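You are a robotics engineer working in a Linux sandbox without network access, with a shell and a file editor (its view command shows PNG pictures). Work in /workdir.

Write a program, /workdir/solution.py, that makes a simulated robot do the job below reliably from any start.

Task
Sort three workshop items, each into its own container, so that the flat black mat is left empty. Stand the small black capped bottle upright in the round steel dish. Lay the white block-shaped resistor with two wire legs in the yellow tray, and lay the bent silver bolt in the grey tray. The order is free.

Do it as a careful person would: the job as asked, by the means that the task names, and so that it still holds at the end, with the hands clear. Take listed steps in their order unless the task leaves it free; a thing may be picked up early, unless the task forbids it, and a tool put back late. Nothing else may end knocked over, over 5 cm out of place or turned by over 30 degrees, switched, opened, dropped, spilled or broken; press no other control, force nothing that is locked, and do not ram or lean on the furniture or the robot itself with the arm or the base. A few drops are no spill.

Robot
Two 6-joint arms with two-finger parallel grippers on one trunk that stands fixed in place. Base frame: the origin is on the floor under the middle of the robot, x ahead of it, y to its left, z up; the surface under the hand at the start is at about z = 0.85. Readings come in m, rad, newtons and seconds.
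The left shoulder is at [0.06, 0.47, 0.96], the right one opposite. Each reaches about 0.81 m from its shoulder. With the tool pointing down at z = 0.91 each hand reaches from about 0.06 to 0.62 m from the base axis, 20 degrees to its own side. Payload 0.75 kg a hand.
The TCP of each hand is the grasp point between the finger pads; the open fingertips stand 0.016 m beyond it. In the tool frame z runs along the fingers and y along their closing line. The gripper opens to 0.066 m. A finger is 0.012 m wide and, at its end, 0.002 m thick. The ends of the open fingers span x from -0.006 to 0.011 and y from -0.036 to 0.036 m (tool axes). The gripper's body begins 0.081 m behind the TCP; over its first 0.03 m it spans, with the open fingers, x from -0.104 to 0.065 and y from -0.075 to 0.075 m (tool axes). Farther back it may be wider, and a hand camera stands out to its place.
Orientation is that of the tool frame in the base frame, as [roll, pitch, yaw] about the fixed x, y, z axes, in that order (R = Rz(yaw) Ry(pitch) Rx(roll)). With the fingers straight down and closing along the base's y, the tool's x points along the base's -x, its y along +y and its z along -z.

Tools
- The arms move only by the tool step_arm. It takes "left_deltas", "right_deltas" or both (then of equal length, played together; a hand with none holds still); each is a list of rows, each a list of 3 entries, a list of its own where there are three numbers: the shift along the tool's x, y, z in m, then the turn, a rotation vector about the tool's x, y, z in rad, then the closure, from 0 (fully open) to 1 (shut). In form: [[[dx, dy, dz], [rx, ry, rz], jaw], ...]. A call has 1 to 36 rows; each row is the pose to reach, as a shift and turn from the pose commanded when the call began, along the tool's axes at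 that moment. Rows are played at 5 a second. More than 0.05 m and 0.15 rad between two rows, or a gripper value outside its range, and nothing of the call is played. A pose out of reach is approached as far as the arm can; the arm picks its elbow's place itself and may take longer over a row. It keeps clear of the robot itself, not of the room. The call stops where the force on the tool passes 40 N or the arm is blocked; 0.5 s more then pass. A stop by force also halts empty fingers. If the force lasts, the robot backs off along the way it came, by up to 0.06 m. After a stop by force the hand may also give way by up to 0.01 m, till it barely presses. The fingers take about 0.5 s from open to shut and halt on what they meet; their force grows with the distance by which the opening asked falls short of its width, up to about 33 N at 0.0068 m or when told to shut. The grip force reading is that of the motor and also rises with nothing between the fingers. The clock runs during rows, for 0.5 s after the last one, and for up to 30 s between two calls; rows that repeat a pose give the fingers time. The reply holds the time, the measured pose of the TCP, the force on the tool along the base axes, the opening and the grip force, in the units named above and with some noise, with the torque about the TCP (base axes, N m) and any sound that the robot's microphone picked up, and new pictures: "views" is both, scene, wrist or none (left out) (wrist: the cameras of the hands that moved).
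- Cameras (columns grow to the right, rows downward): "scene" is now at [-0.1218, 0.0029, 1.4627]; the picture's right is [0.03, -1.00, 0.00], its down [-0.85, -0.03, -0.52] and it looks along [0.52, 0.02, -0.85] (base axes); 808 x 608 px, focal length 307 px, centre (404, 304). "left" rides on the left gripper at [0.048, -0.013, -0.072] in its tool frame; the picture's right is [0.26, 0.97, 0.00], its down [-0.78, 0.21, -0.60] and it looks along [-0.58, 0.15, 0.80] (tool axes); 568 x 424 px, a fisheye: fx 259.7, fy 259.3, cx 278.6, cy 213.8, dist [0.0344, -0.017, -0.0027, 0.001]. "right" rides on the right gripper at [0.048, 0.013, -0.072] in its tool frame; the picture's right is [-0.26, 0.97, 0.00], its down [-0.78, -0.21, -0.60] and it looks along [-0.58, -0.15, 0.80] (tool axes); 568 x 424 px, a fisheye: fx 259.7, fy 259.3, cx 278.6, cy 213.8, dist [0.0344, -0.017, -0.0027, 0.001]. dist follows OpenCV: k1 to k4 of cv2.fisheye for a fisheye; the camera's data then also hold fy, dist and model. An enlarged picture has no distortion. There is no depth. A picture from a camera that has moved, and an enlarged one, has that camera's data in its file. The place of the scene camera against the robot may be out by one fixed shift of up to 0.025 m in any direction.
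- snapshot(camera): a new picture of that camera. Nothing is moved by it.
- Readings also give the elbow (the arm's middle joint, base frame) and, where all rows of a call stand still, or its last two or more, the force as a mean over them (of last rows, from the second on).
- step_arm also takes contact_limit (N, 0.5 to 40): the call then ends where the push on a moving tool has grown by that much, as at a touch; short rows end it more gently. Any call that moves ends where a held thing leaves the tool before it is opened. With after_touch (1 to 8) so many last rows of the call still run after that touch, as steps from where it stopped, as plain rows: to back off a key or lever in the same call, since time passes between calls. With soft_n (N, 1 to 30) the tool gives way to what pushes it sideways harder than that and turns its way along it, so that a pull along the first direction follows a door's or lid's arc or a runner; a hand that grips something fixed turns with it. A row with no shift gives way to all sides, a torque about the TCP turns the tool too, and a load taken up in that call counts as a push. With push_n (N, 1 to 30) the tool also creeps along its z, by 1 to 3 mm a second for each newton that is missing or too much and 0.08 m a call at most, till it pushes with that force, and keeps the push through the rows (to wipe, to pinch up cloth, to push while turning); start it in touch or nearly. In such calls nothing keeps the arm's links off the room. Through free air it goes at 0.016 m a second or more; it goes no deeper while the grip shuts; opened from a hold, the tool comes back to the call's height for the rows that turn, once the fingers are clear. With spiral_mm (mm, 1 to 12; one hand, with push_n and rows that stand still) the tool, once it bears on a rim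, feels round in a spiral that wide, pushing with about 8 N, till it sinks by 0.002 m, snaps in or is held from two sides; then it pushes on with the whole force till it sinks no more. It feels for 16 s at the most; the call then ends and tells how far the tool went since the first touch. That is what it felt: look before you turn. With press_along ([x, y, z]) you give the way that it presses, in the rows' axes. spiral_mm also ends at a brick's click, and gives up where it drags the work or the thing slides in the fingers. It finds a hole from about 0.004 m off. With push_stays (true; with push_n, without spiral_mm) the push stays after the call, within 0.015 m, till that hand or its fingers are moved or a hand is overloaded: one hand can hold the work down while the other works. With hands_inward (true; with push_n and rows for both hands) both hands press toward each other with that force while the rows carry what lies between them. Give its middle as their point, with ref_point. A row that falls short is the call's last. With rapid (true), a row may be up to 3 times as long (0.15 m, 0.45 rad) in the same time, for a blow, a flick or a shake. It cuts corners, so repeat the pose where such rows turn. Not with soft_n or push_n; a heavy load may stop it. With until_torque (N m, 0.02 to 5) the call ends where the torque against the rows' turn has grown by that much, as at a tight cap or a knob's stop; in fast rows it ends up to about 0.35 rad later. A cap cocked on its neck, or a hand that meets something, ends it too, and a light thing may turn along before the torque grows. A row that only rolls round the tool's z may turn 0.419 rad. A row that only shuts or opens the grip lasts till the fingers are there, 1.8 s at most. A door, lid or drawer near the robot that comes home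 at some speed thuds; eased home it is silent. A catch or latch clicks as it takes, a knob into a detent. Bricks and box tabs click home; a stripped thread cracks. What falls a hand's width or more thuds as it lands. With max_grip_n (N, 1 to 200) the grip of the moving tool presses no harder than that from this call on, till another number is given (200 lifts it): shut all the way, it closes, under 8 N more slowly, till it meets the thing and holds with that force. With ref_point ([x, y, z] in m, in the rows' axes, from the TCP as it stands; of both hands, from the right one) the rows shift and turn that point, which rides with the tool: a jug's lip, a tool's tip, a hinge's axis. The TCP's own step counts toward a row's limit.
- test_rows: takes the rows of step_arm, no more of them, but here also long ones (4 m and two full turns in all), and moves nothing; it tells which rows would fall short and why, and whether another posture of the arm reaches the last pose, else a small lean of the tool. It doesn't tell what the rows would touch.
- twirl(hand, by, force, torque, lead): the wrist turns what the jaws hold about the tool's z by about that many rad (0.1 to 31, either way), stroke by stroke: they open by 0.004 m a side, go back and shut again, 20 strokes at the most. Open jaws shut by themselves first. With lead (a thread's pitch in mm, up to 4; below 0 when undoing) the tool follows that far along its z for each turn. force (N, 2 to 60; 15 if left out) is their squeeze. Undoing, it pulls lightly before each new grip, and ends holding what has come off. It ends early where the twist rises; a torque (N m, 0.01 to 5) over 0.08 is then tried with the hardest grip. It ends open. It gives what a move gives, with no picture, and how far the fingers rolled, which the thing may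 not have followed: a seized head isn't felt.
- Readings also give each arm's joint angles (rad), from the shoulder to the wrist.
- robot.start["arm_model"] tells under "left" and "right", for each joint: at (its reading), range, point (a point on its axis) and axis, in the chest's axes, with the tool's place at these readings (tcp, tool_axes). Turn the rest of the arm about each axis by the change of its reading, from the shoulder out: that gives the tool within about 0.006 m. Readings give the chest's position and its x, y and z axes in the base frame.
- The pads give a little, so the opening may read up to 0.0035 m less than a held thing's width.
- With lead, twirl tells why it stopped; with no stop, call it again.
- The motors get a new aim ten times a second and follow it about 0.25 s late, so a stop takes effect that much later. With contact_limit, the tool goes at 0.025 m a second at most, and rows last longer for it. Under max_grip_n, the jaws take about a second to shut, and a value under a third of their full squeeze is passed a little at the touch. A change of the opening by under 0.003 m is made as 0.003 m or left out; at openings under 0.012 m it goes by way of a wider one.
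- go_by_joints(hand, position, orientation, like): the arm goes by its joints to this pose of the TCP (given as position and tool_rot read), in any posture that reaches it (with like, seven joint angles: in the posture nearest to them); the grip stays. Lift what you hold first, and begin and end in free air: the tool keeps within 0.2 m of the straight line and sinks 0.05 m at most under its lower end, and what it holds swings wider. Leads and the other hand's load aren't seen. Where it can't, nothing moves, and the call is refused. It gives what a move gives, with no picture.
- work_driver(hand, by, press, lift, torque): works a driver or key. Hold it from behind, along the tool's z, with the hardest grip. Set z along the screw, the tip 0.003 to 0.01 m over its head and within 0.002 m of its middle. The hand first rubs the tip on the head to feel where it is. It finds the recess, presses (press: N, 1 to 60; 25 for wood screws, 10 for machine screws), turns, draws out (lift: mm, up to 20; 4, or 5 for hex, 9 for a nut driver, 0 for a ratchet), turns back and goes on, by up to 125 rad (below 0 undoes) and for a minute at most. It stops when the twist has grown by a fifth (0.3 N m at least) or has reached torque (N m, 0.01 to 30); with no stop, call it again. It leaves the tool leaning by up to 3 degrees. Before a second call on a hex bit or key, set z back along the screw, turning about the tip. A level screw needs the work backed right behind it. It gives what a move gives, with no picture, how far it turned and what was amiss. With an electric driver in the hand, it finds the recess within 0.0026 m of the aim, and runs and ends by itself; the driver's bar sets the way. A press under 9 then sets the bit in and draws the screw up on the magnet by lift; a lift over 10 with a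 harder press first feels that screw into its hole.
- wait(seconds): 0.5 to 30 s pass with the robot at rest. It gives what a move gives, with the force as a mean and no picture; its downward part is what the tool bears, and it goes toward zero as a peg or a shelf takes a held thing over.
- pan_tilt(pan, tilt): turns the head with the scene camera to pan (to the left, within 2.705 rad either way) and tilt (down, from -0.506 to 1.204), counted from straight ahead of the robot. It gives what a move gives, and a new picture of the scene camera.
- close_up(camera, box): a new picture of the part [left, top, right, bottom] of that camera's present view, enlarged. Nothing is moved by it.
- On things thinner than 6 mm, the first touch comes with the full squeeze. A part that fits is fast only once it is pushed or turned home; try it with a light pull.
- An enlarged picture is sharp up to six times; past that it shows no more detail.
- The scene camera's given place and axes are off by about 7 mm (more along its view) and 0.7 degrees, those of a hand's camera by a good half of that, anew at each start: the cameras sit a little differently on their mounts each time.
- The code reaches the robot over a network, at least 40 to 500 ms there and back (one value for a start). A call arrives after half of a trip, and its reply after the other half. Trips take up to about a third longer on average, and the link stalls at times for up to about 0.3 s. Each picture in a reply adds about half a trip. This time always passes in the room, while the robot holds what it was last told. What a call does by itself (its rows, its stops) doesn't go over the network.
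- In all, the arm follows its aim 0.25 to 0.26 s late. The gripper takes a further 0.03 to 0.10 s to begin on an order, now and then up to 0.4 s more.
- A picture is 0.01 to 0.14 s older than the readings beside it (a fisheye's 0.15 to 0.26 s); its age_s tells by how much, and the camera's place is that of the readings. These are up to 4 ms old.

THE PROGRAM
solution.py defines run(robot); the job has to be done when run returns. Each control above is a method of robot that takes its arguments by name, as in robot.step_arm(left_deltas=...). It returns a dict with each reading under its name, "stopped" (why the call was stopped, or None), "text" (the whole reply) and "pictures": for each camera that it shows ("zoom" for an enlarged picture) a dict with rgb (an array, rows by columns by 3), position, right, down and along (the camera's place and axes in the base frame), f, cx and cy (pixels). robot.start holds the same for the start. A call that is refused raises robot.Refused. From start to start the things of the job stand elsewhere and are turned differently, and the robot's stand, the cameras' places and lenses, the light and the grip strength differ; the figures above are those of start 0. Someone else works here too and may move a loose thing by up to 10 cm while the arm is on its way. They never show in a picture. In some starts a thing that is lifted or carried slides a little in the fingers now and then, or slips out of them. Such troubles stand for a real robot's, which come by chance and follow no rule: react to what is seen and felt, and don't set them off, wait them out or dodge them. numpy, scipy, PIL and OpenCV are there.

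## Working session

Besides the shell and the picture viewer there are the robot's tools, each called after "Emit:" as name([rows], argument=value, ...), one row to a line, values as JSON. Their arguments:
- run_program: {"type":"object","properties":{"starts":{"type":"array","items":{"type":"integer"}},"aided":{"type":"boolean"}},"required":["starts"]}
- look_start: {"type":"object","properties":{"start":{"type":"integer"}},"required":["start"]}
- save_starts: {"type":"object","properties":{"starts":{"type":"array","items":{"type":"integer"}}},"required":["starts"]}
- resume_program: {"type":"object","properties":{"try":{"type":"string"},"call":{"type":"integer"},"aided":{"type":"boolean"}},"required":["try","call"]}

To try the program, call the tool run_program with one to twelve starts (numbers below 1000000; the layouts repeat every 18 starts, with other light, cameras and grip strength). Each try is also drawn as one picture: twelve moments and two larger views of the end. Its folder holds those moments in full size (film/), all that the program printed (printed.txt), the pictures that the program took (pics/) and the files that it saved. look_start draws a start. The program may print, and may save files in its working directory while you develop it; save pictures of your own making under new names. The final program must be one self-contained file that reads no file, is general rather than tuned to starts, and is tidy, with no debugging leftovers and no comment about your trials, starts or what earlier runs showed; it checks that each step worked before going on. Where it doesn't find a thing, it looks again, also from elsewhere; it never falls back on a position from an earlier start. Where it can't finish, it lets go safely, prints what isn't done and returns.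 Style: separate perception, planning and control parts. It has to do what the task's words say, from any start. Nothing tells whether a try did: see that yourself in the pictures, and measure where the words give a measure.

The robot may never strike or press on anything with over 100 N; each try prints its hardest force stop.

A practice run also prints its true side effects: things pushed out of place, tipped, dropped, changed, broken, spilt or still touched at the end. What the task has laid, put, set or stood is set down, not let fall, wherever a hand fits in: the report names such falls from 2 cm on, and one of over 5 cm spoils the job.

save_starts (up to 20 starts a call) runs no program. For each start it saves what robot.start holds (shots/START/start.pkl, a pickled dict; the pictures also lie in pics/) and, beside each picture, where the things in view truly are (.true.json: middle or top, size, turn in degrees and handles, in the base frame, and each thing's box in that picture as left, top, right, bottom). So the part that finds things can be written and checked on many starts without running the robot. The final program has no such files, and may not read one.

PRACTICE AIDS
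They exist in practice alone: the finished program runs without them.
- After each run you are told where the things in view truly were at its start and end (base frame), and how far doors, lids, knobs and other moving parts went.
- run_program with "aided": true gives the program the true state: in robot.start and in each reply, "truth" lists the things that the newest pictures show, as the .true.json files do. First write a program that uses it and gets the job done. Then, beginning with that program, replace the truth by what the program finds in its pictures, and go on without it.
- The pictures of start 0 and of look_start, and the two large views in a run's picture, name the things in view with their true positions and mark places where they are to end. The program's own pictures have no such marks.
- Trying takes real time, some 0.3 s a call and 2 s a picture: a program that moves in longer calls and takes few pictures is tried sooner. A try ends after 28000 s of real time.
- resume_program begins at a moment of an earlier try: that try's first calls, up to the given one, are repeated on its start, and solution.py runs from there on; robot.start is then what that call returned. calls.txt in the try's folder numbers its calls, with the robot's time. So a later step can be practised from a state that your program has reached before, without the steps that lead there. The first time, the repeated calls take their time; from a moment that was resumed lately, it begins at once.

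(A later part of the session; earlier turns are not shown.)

View /tmp/m0.png

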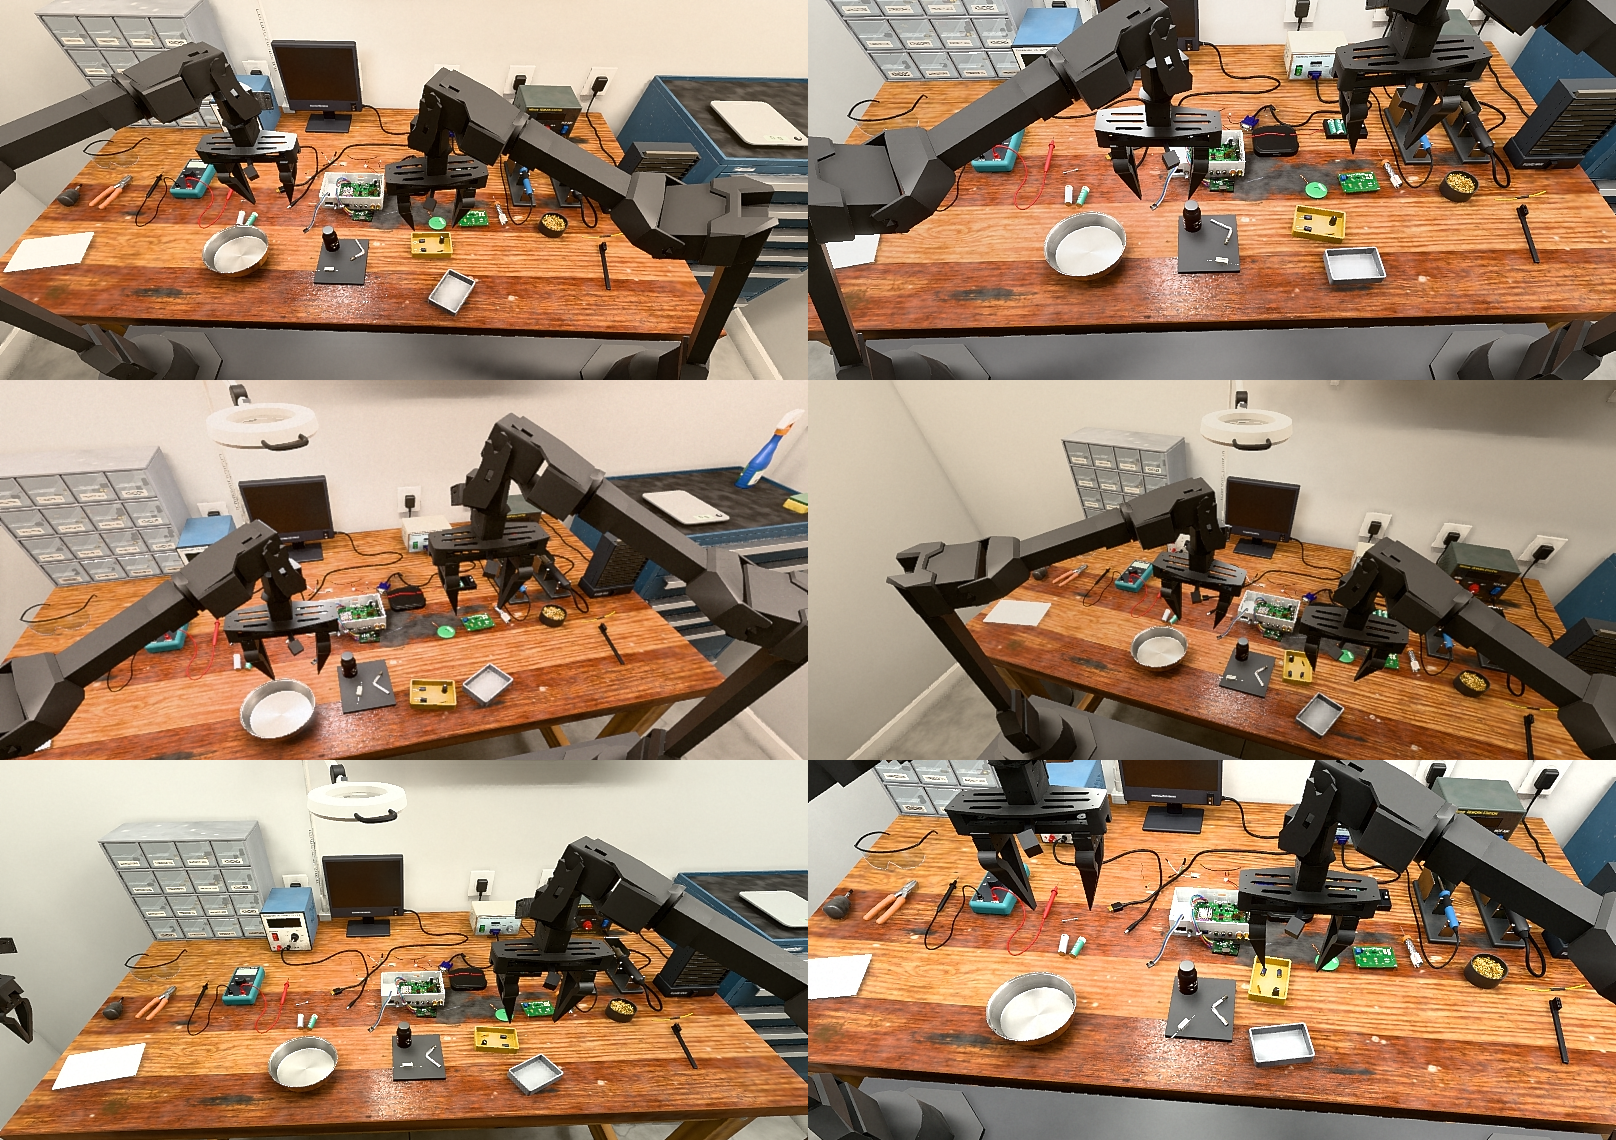

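View /tmp/m1.png

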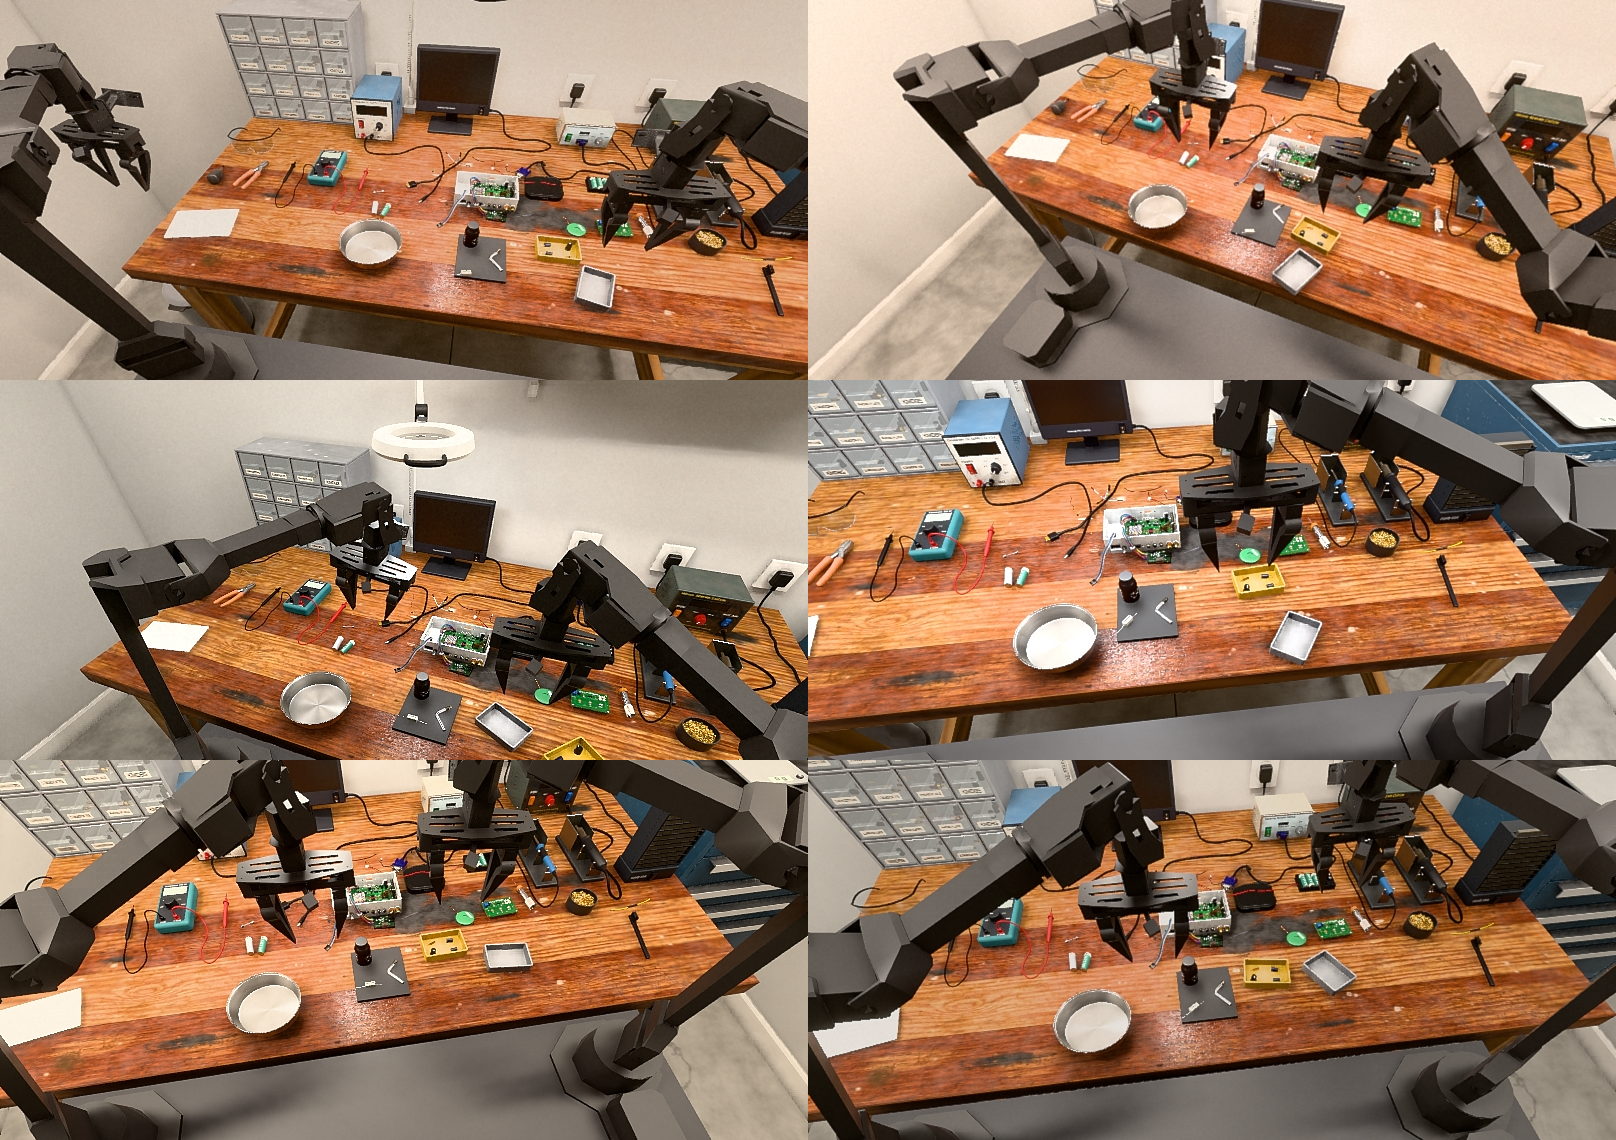

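View /tmp/m2.png

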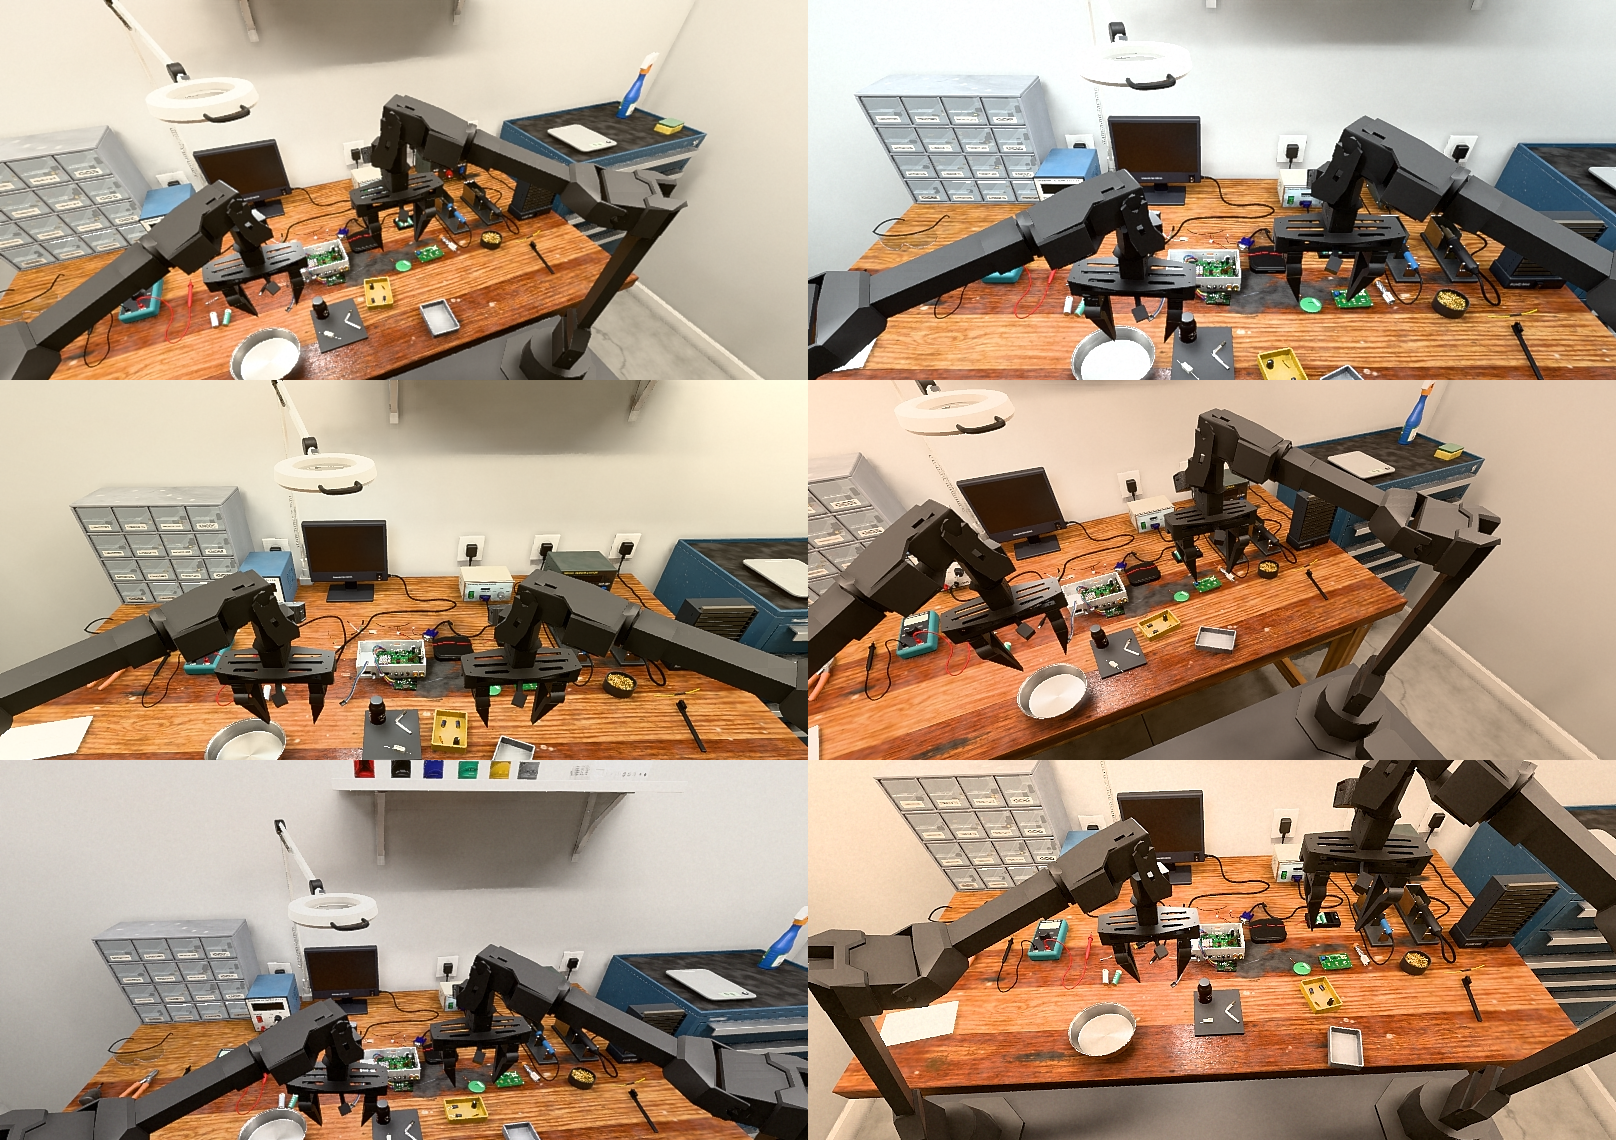

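```bash
cd /workdir; cat > solution.py <<'E'
import numpy as np, pickle, json
from scipy.spatial.transform import Rotation as Rot
def proj(p,X):
    d=np.asarray(X)-p['position']
    return np.array([p['cx']+p['f']*d@p['right']/(d@p['along']), p['cy']+p['f']*d@p['down']/(d@p['along'])])
LOG=[]
def show(r):
    print(r['text']); print({k:v for k,v in r.items() if k not in('text','pictures','truth','arm_model')}.keys())
    LOG.append(r)
def run(robot):
    s=robot.start
    print(json.dumps(s['truth'])[:3000])
    T={}
    tr=s['truth']
    if isinstance(tr,dict): tr=tr['things']
    for t in tr: T[t['name']]=np.array(t.get('centre',t.get('top')))
    p=s['pictures']['scene']
    for n in ['new carbon filter','dish','parts tray','scrap tray']:
        u=proj(p,T[n])
        r=robot.close_up(camera='scene',box=[int(u[0]-56),int(u[1]-42),int(u[0]+56),int(u[1]+42)])
        show(r)
        print({k:(v if k!='rgb' else v.shape) for k,v in r['pictures']['zoom'].items()})
    hand='left'
    Rc=Rot.from_euler('xyz',s['left_tool_rot']).as_matrix(); pc=np.array(s['left_position'])
    def go(p,jaw,views='wrist'):
        nonlocal pc
        d=Rc.T@(np.array(p)-pc); n=max(1,int(np.ceil(np.linalg.norm(d)/0.02)))
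        rows=[[list(d*(i+1)/n),[0,0,0],jaw] for i in range(n)]; rows+= [rows[-1]]*3
        r=robot.step_arm(left_deltas=rows,views=views); pc=np.array(p,float); print('cmd',pc); show(r); return r
    P=T['power resistor']
    go([P[0],P[1],1.0],0)
    go([P[0],P[1],0.95],0.5,'both')
    r=robot.close_up(camera='left',box=[140,50,420,260]); show(r)
    print({k:(v if k!='rgb' else v.shape) for k,v in r['pictures']['zoom'].items()})
    go([P[0],P[1],0.91],0.5)
    go([P[0],P[1],0.91],1.0)
    pickle.dump(LOG,open('log.pkl','wb'))
E
```

```text
(no output)
```

Emit:
run_program(starts=[0], aided=true)

```text
start 0: the program ran to its end; ended at 8 s after 9 calls; force stops 0; side effects: none; picture: runs/002_start0/film.png
truly, at the start (base frame, m): flux bottle middle [0.4, 0.18, 0.887], turned -90.0 degrees; dish top [0.361, 0.398, 0.864], turned -83.0 degrees; power resistor middle [0.325, 0.175, 0.863], turned -90.0 degrees; parts tray top [0.414, -0.067, 0.852], turned -87.0 degrees; bent bolt middle [0.388, 0.115, 0.863], turned 81.0 degrees; scrap tray top [0.273, -0.112, 0.852], turned -31.0 degrees; flux bottle cap middle [0.4, 0.18, 0.911], turned -90.0 degrees; scrap tray middle [0.273, -0.112, 0.86], turned -31.0 degrees; new carbon filter middle [0.36, 0.15, 0.854], turned -90.0 degrees; capacitor middle [0.4, -0.04, 0.857], turned -95.0 degrees; ribbon cable middle [0.51, 0.212, 0.911], turned to -0.0 degrees (shut 0.0, open 40.0); brass standoff middle [0.399, -0.092, 0.854], turned -67.0 degrees; ribbon cable middle [0.469, 0.25, 0.866], turned to -0.0 degrees (shut 0.0, open 40.0); parts tray middle [0.414, -0.067, 0.86], turned -87.0 degrees; capacitor middle [0.428, -0.036, 0.857], turned -82.0 degrees; control knob middle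 [0.43, -0.094, 0.86], turned -87.0 degrees
truly, at the end (base frame, m): flux bottle middle [0.4, 0.18, 0.887], turned -90.0 degrees; dish top [0.361, 0.398, 0.864], turned -83.0 degrees; power resistor middle [0.321, 0.145, 0.863], turned -90.0 degrees; parts tray top [0.414, -0.067, 0.852], turned -87.0 degrees; bent bolt middle [0.388, 0.115, 0.863], turned 81.0 degrees; scrap tray top [0.273, -0.112, 0.852], turned -31.0 degrees; new carbon filter middle [0.36, 0.15, 0.854], turned -90.0 degrees; flux bottle cap middle [0.4, 0.18, 0.911], turned -90.0 degrees; ribbon cable middle [0.469, 0.25, 0.866], turned to -0.0 degrees (shut 0.0, open 40.0); ribbon cable middle [0.51, 0.212, 0.911], turned to -0.0 degrees (shut 0.0, open 40.0); wire loom middle [0.527, 0.163, 0.865], turned to 0.0 degrees (shut 0.0, open 40.0); output board middle [0.518, 0.12, 0.854], turned to 0.0 degrees (shut 0.0, open 40.0); wire loom middle [0.533, 0.172, 0.875], turned to -0.0 degrees (shut 0.0, open 40.0); scrap tray middle [0.273, -0.112, 0.86], turned -31.0 degrees; mode dial middle [0.536, 0.192, 0.864], turned to 0.0 degrees (shut 0.0, open 270.0); capacitor middle [0.4, -0.04, 0.857], turned -95.0 degrees
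truly, parts that move: ribbon cable turns from 0 (shut) to 40 (open) degrees: -0 at the start, -0 to -0 on the way, -0 at the end; ribbon cable turns from 0 (shut) to 40 (open) degrees: -0 at the start, -0 to -0 on the way, -0 at the end; wire loom turns from 0 (shut) to 40 (open) degrees: 0 at the start, 0 to 0 on the way, 0 at the end; wire loom turns from 0 (shut) to 40 (open) degrees: -0 at the start, -0 to -0 on the way, -0 at the end; wire loom turns from 0 (shut) to 40 (open) degrees: 0 at the start, 0 to 0 on the way, 0 at the end; output board turns from 0 (shut) to 40 (open) degrees: 0 at the start, 0 to 0 on the way, 0 at the end; wire loom turns from 0 (shut) to 40 (open) degrees: 0 at the start, 0 to 0 on the way, 0 at the end; mode dial turns from 0 (shut) to 270 (open) degrees: 0 at the start, 0 to 0 on the way, 0 at the end
eft_grip_force: 0.1
left_joint angles: [0.84, 0.223, 0.0, 1.765, -0.002, 1.148, 0.838]
left_elbow: [0.143, 0.3769, 1.2389]
right_position: [0.285, -0.0538, 1.066]
right_tool_rot: [-3.128, -0.009, -3.142]
right_wrist_force: [-4.5, -6.8, -3.7]
right_mean force: [-3.84, -6.69, -3.72]
right_ft_torque: [0.17, -0.17, 0.0]
right_opening: 0.066
right_grip_force: 0.0
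right_joint angles: [1.075, 0.443, 0.0, 0.923, 0.002, 1.791, 1.073]
right_elbow: [0.147, -0.3091, 1.2049]
left joints allow a turn about the tool's z of: [3.84, -2.094]
chest position: [0.0, -0.0001, 0.9601]
chest axes: [[1.0, 0.0, 0.0], [0.0, 1.0, 0.0], [0.0, 0.0, 1.0]]
head pan, tilt: [0.033, 1.025]
dict_keys(['stopped', 'time_s', 'left_position', 'left_tool_rot', 'left_wrist_force', 'left_mean force', 'left_ft_torque', 'left_opening', 'left_grip_force', 'left_joint angles', 'left_elbow', 'right_position', 'right_tool_rot', 'right_wrist_force', 'right_mean force', 'right_ft_torque', 'right_opening', 'right_grip_force', 'right_joint angles', 'right_elbow', "left joints allow a turn about the tool's z of", 'chest position', 'chest axes', 'head pan, tilt'])
cmd [0.325 0.175 0.91 ]
time_s: 8.2
left_position: [0.3272, 0.1732, 0.9159]
left_tool_rot: [3.14, 0.001, 3.142]
left_wrist_force: [-1.8, 1.9, 3.4]
left_mean force: [-1.41, 0.39, 4.16]
left_ft_torque: [-0.02, 0.01, -0.01]
left_opening: 0.0
left_grip_force: 25.9
left_joint angles: [0.84, 0.229, 0.0, 1.766, -0.002, 1.148, 0.838]
left_elbow: [0.1439, 0.3762, 1.239]
right_position: [0.285, -0.0538, 1.0661]
right_tool_rot: [-3.128, -0.009, -3.142]
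right_wrist_force: [-3.4, -5.2, -4.0]
right_mean force: [-3.72, -5.51, -3.43]
right_ft_torque: [0.13, -0.14, -0.02]
right_opening: 0.066
right_grip_force: 0.0
right_joint angles: [1.075, 0.445, 0.0, 0.923, 0.002, 1.791, 1.073]
right_elbow: [0.147, -0.3091, 1.2049]
left joints allow a turn about the tool's z of: [3.84, -2.094]
chest position: [0.0, -0.0001, 0.9601]
chest axes: [[1.0, 0.0, 0.0], [0.0, 1.0, 0.0], [0.0, 0.0, 1.0]]
head pan, tilt: [0.033, 1.025]
dict_keys(['stopped', 'time_s', 'left_position', 'left_tool_rot', 'left_wrist_force', 'left_mean force', 'left_ft_torque', 'left_opening', 'left_grip_force', 'left_joint angles', 'left_elbow', 'right_position', 'right_tool_rot', 'right_wrist_force', 'right_mean force', 'right_ft_torque', 'right_opening', 'right_grip_force', 'right_joint angles', 'right_elbow', "left joints allow a turn about the tool's z of", 'chest position', 'chest axes', 'head pan, tilt'])
```

```bash
cd /workdir; ls -la runs/002_start0 runs/002_start0/pics runs/002_start0/film; cat runs/002_start0/calls.txt | cut -c1-200; grep -E "^(cmd|time_s|left_position|left_tool_rot|left_mean|left_open|left_grip|\{')" runs/002_start0/printed.txt | cut -c1-400; python3 -c "
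from PIL import Image
import glob
fs=sorted(glob.glob('runs/002_start0/pics/*zoom*.png'))
print(fs,[Image.open(f).size for f in fs])
W=Image.new('RGB',(808*2,608*2))
for j,f in enumerate(fs[:4]): W.paste(Image.open(f),((j%2)*808,(j//2)*608))
W.save('/tmp/a.png')
"
```

```text
runs/002_start0:
total 12068
drwxr-xr-x 4 agent agent     4096 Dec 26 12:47 .
drwxr-xr-x 3 agent agent     4096 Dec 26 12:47 ..
-rw-r--r-- 1 agent agent      153 Jan  1  1970 calls.txt
drwxr-xr-x 2 agent agent     4096 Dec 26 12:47 film
-rw-r--r-- 1 agent agent  1054814 Jan  1  1970 film.png
-rw-r--r-- 1 agent agent 11261088 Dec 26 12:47 log.pkl
drwxr-xr-x 2 agent agent     4096 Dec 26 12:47 pics
-rw-r--r-- 1 agent agent     9554 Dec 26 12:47 printed.txt
-rw-r--r-- 1 agent agent     1712 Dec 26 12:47 solution.py

runs/002_start0/film:
total 3284
drwxr-xr-x 2 agent agent   4096 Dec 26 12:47 .
drwxr-xr-x 4 agent agent   4096 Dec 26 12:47 ..
-rw-r--r-- 1 agent agent 279721 Jan  1  1970 00_0s.png
-rw-r--r-- 1 agent agent 279721 Jan  1  1970 01_0s.png
-rw-r--r-- 1 agent agent 279721 Jan  1  1970 02_0s.png
-rw-r--r-- 1 agent agent 277125 Jan  1  1970 03_5s.png
-rw-r--r-- 1 agent agent 277125 Jan  1  1970 04_5s.png
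-rw-r--r-- 1 agent agent 277125 Jan  1  1970 05_5s.png
-rw-r--r-- 1 agent agent 277125 Jan  1  1970 06_5s.png
-rw-r--r-- 1 agent agent 277125 Jan  1  1970 07_5s.png
-rw-r--r-- 1 agent agent 277125 Jan  1  1970 08_5s.png
-rw-r--r-- 1 agent agent 277133 Jan  1  1970 09_8s.png
-rw-r--r-- 1 agent agent 277133 Jan  1  1970 10_8s.png
-rw-r--r-- 1 agent agent 277133 Jan  1  1970 11_8s.png

runs/002_start0/pics:
total 7104
drwxr-xr-x 2 agent agent   4096 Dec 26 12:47 .
drwxr-xr-x 4 agent agent   4096 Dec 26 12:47 ..
-rw-r--r-- 1 agent agent    272 Jan  1  1970 000_left.json
-rw-r--r-- 1 agent agent 435512 Jan  1  1970 000_left.png
-rw-r--r-- 1 agent agent    274 Jan  1  1970 000_right.json
-rw-r--r-- 1 agent agent 419693 Jan  1  1970 000_right.png
-rw-r--r-- 1 agent agent    198 Jan  1  1970 000_scene.json
-rw-r--r-- 1 agent agent 729322 Jan  1  1970 000_scene.png
-rw-r--r-- 1 agent agent    200 Jan  1  1970 001_zoom.json
-rw-r--r-- 1 agent agent 679681 Jan  1  1970 001_zoom.png
-rw-r--r-- 1 agent agent    201 Jan  1  1970 002_zoom.json
-rw-r--r-- 1 agent agent 650727 Jan  1  1970 002_zoom.png
-rw-r--r-- 1 agent agent    200 Jan  1  1970 003_zoom.json
-rw-r--r-- 1 agent agent 671463 Jan  1  1970 003_zoom.png
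-rw-r--r-- 1 agent agent    199 Jan  1  1970 004_zoom.json
-rw-r--r-- 1 agent agent 643117 Jan  1  1970 004_zoom.png
-rw-r--r-- 1 agent agent    271 Jan  1  1970 005_left.json
-rw-r--r-- 1 agent agent 439417 Jan  1  1970 005_left.png
-rw-r--r-- 1 agent agent    273 Jan  1  1970 006_left.json
-rw-r--r-- 1 agent agent 427138 Jan  1  1970 006_left.png
-rw-r--r-- 1 agent agent    199 Jan  1  1970 006_scene.json
-rw-r--r-- 1 agent agent 724033 Jan  1  1970 006_scene.png
-rw-r--r-- 1 agent agent    195 Jan  1  1970 007_zoom.json
-rw-r--r-- 1 agent agent 527571 Jan  1  1970 007_zoom.png
-rw-r--r-- 1 agent agent    271 Jan  1  1970 008_left.json
-rw-r--r-- 1 agent agent 418467 Jan  1  1970 008_left.png
-rw-r--r-- 1 agent agent    270 Jan  1  1970 009_left.json
-rw-r--r-- 1 agent agent 420369 Jan  1  1970 009_left.png
1 0.1 s close_up
2 0.3 s close_up
3 0.4 s close_up
4 0.6 s close_up
5 2.8 s step_arm
6 4.7 s step_arm
7 4.9 s close_up
8 6.5 s step_arm
9 8.2 s step_arm
{'position': array([-0.1218,  0.0029,  1.4627]), 'right': array([ 0.0333, -0.9994,  0.    ]), 'down': array([-0.8544, -0.0285, -0.5188]), 'along': array([ 0.5185,  0.0173, -0.8549]), 'f': 2214.4, 'cx': 786.4, 'cy': 592.6, 'age_s': 0.031, 'rgb': (608, 808, 3)}
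{'position': array([-0.1218,  0.0029,  1.4627]), 'right': array([ 0.0333, -0.9994,  0.    ]), 'down': array([-0.8544, -0.0285, -0.5188]), 'along': array([ 0.5185,  0.0173, -0.8549]), 'f': 2214.4, 'cx': 1500.6, 'cy': 635.9, 'age_s': 0.034, 'rgb': (608, 808, 3)}
{'position': array([-0.1218,  0.0029,  1.4627]), 'right': array([ 0.0333, -0.9994,  0.    ]), 'down': array([-0.8544, -0.0285, -0.5188]), 'along': array([ 0.5185,  0.0173, -0.8549]), 'f': 2214.4, 'cx': 165.9, 'cy': 708.0, 'age_s': 0.052, 'rgb': (608, 808, 3)}
{'position': array([-0.1218,  0.0029,  1.4627]), 'right': array([ 0.0333, -0.9994,  0.    ]), 'down': array([-0.8544, -0.0285, -0.5188]), 'along': array([ 0.5185,  0.0173, -0.8549]), 'f': 2214.4, 'cx': 14.4, 'cy': 376.1, 'age_s': 0.056, 'rgb': (608, 808, 3)}
cmd [0.325 0.175 1.   ]
time_s: 2.8
left_position: [0.3254, 0.1759, 1.0065]
left_tool_rot: [3.138, 0.005, -3.141]
left_mean force: [1.76, -0.8, 6.78]
left_opening: 0.066
left_grip_force: 0.0
cmd [0.325 0.175 0.95 ]
time_s: 4.7
left_position: [0.3259, 0.1744, 0.9564]
left_tool_rot: [-3.14, 0.003, -3.142]
left_mean force: [1.68, -3.23, 6.81]
left_opening: 0.033
left_grip_force: 0.1
{'position': array([0.2768, 0.1613, 1.0297]), 'right': array([-0.2563,  0.9666, -0.0031]), 'down': array([0.7737, 0.207 , 0.5987]), 'along': array([ 0.5793,  0.151 , -0.801 ]), 'f': 409.5, 'cx': 280.2, 'cy': 410.0, 'age_s': 0.19, 'rgb': (568, 568, 3)}
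cmd [0.325 0.175 0.91 ]
time_s: 6.5
left_position: [0.3276, 0.1728, 0.9175]
left_tool_rot: [-3.14, 0.005, -3.142]
left_mean force: [1.61, -2.65, 6.74]
left_opening: 0.033
left_grip_force: 0.1
cmd [0.325 0.175 0.91 ]
time_s: 8.2
left_position: [0.3272, 0.1732, 0.9159]
left_tool_rot: [3.14, 0.001, 3.142]
left_mean force: [-1.41, 0.39, 4.16]
left_opening: 0.0
left_grip_force: 25.9
['runs/002_start0/pics/001_zoom.png', 'runs/002_start0/pics/002_zoom.png', 'runs/002_start0/pics/003_zoom.png', 'runs/002_start0/pics/004_zoom.png', 'runs/002_start0/pics/007_zoom.png'] [(808, 608), (808, 608), (808, 608), (808, 608), (568, 568)]
```

View /tmp/a.png

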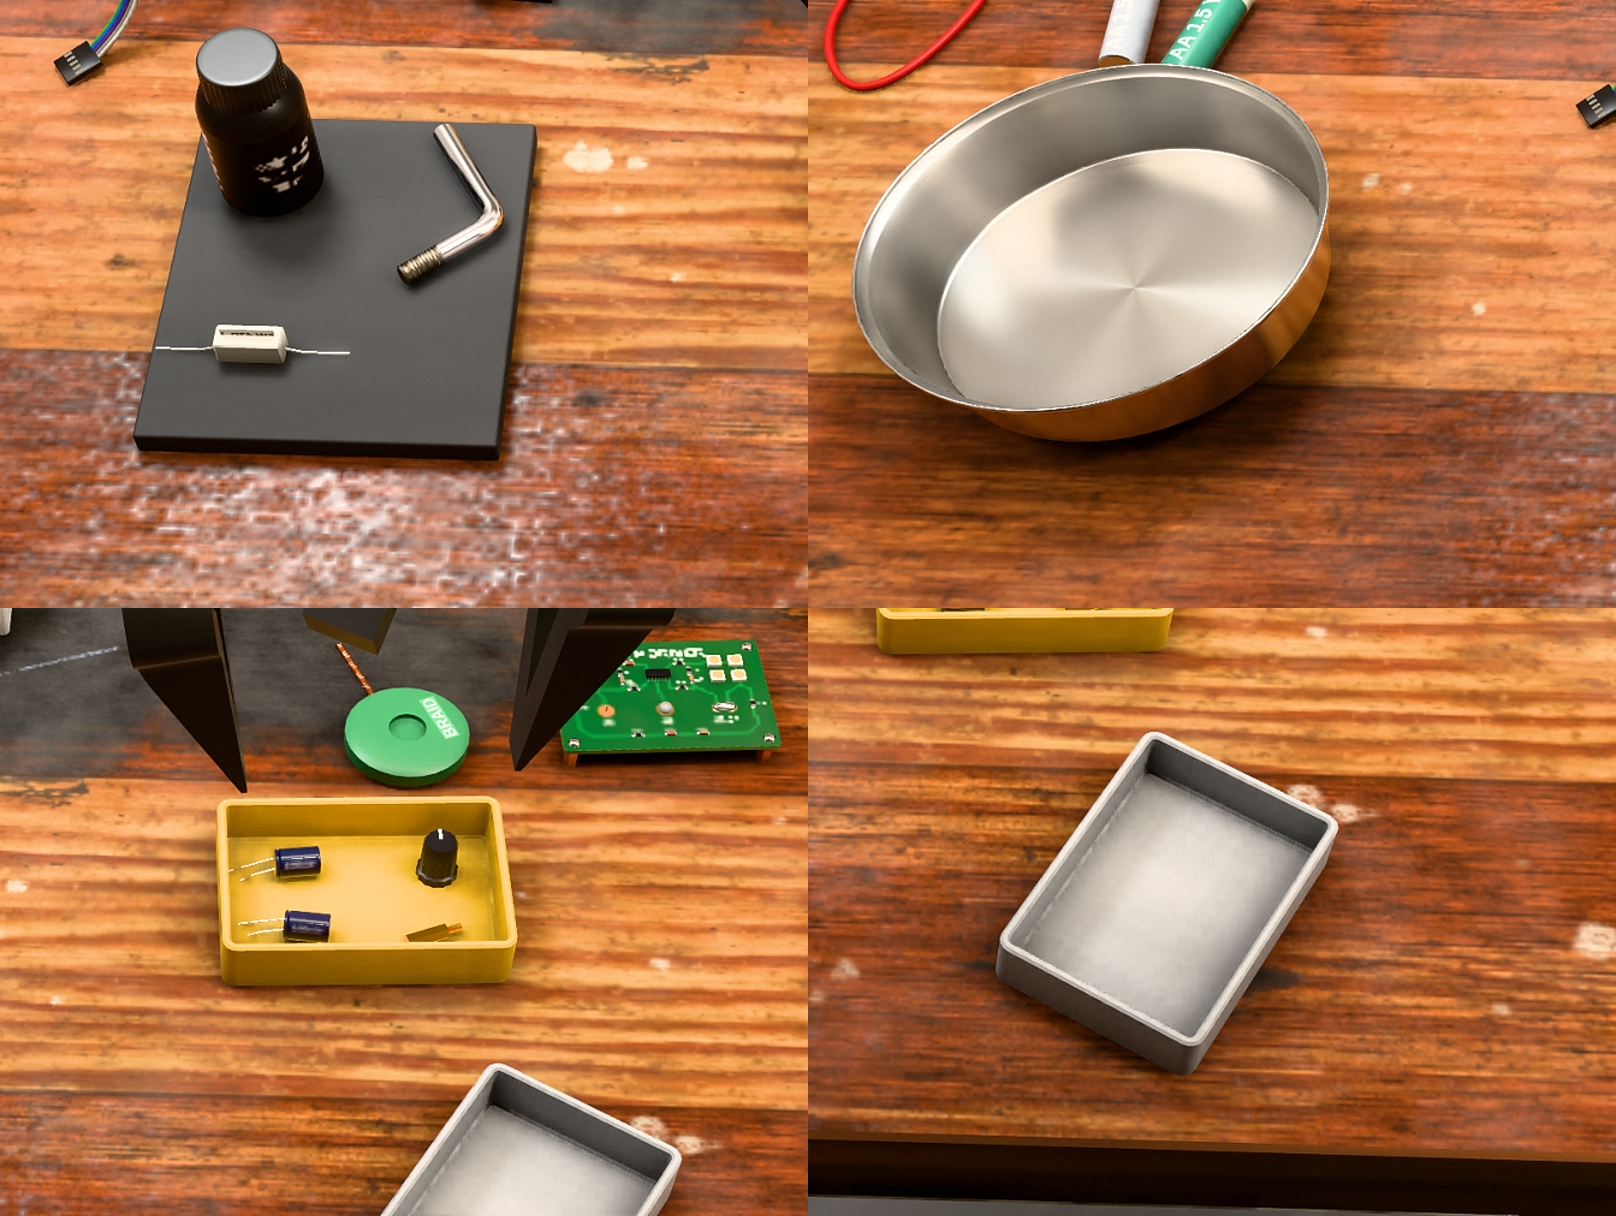

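```bash
cd /workdir; python3 -c "
from PIL import Image
d='runs/002_start0/pics/'
W=Image.new('RGB',(568*3,568+424))
for j,f in enumerate(['005_left','006_left','008_left','009_left','007_zoom']): W.paste(Image.open(d+f+'.png'),((j%3)*568,(j//3)*424))
W.paste(Image.open(d+'006_scene.png').crop((200,100,484,384)).resize((568,568)),(1136,424))
W.save('/tmp/a.png')
"; head -c 1500 runs/002_start0/printed.txt
```

```text
[{"name": "flux bottle", "centre": [0.4, 0.18, 0.887], "size": [0.036, 0.036, 0.056], "yaw": -90.0, "tilt": 0, "foot_top_z": [0.859, 0.914]}, {"name": "dish", "top": [0.361, 0.398, 0.864], "size": [0.094, 0.094], "yaw": -83.0}, {"name": "power resistor", "centre": [0.325, 0.175, 0.863], "size": [0.065, 0.009, 0.009], "yaw": -90.0, "tilt": 0, "foot_top_z": [0.859, 0.868]}, {"name": "parts tray", "top": [0.414, -0.067, 0.852], "size": [0.092, 0.062], "yaw": -87.0}, {"name": "bent bolt", "centre": [0.388, 0.115, 0.863], "size": [0.038, 0.075, 0.011], "yaw": 81.0, "tilt": 0, "foot_top_z": [0.857, 0.868]}, {"name": "scrap tray", "top": [0.273, -0.112, 0.852], "size": [0.092, 0.062], "yaw": -31.0}, {"name": "flux bottle cap", "centre": [0.4, 0.18, 0.911], "size": [0.028, 0.027, 0.014], "yaw": -90.0, "tilt": 0, "foot_top_z": [0.904, 0.918]}, {"name": "scrap tray", "centre": [0.273, -0.112, 0.86], "size": [0.1, 0.07, 0.02], "yaw": -31.0, "tilt": 0, "foot_top_z": [0.85, 0.87]}, {"name": "new carbon filter", "centre": [0.36, 0.15, 0.854], "size": [0.118, 0.14, 0.009], "yaw": -90.0, "tilt": 0, "foot_top_z": [0.85, 0.859]}, {"name": "capacitor", "centre": [0.4, -0.04, 0.857], "size": [0.032, 0.01, 0.01], "yaw": -95.0, "tilt": 2, "foot_top_z": [0.852, 0.862]}, {"name": "ribbon cable", "centre": [0.51, 0.212, 0.911], "moves": "turns", "axis": [0.16, -0.02, 0.99], "pivot":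 [0.521, 0.209, 0.913], "now": -0.0, "shut_open": [0.0, 40.0]}, {"name": "brass standoff", "centre": [0.399, -0.092, 0.8
```

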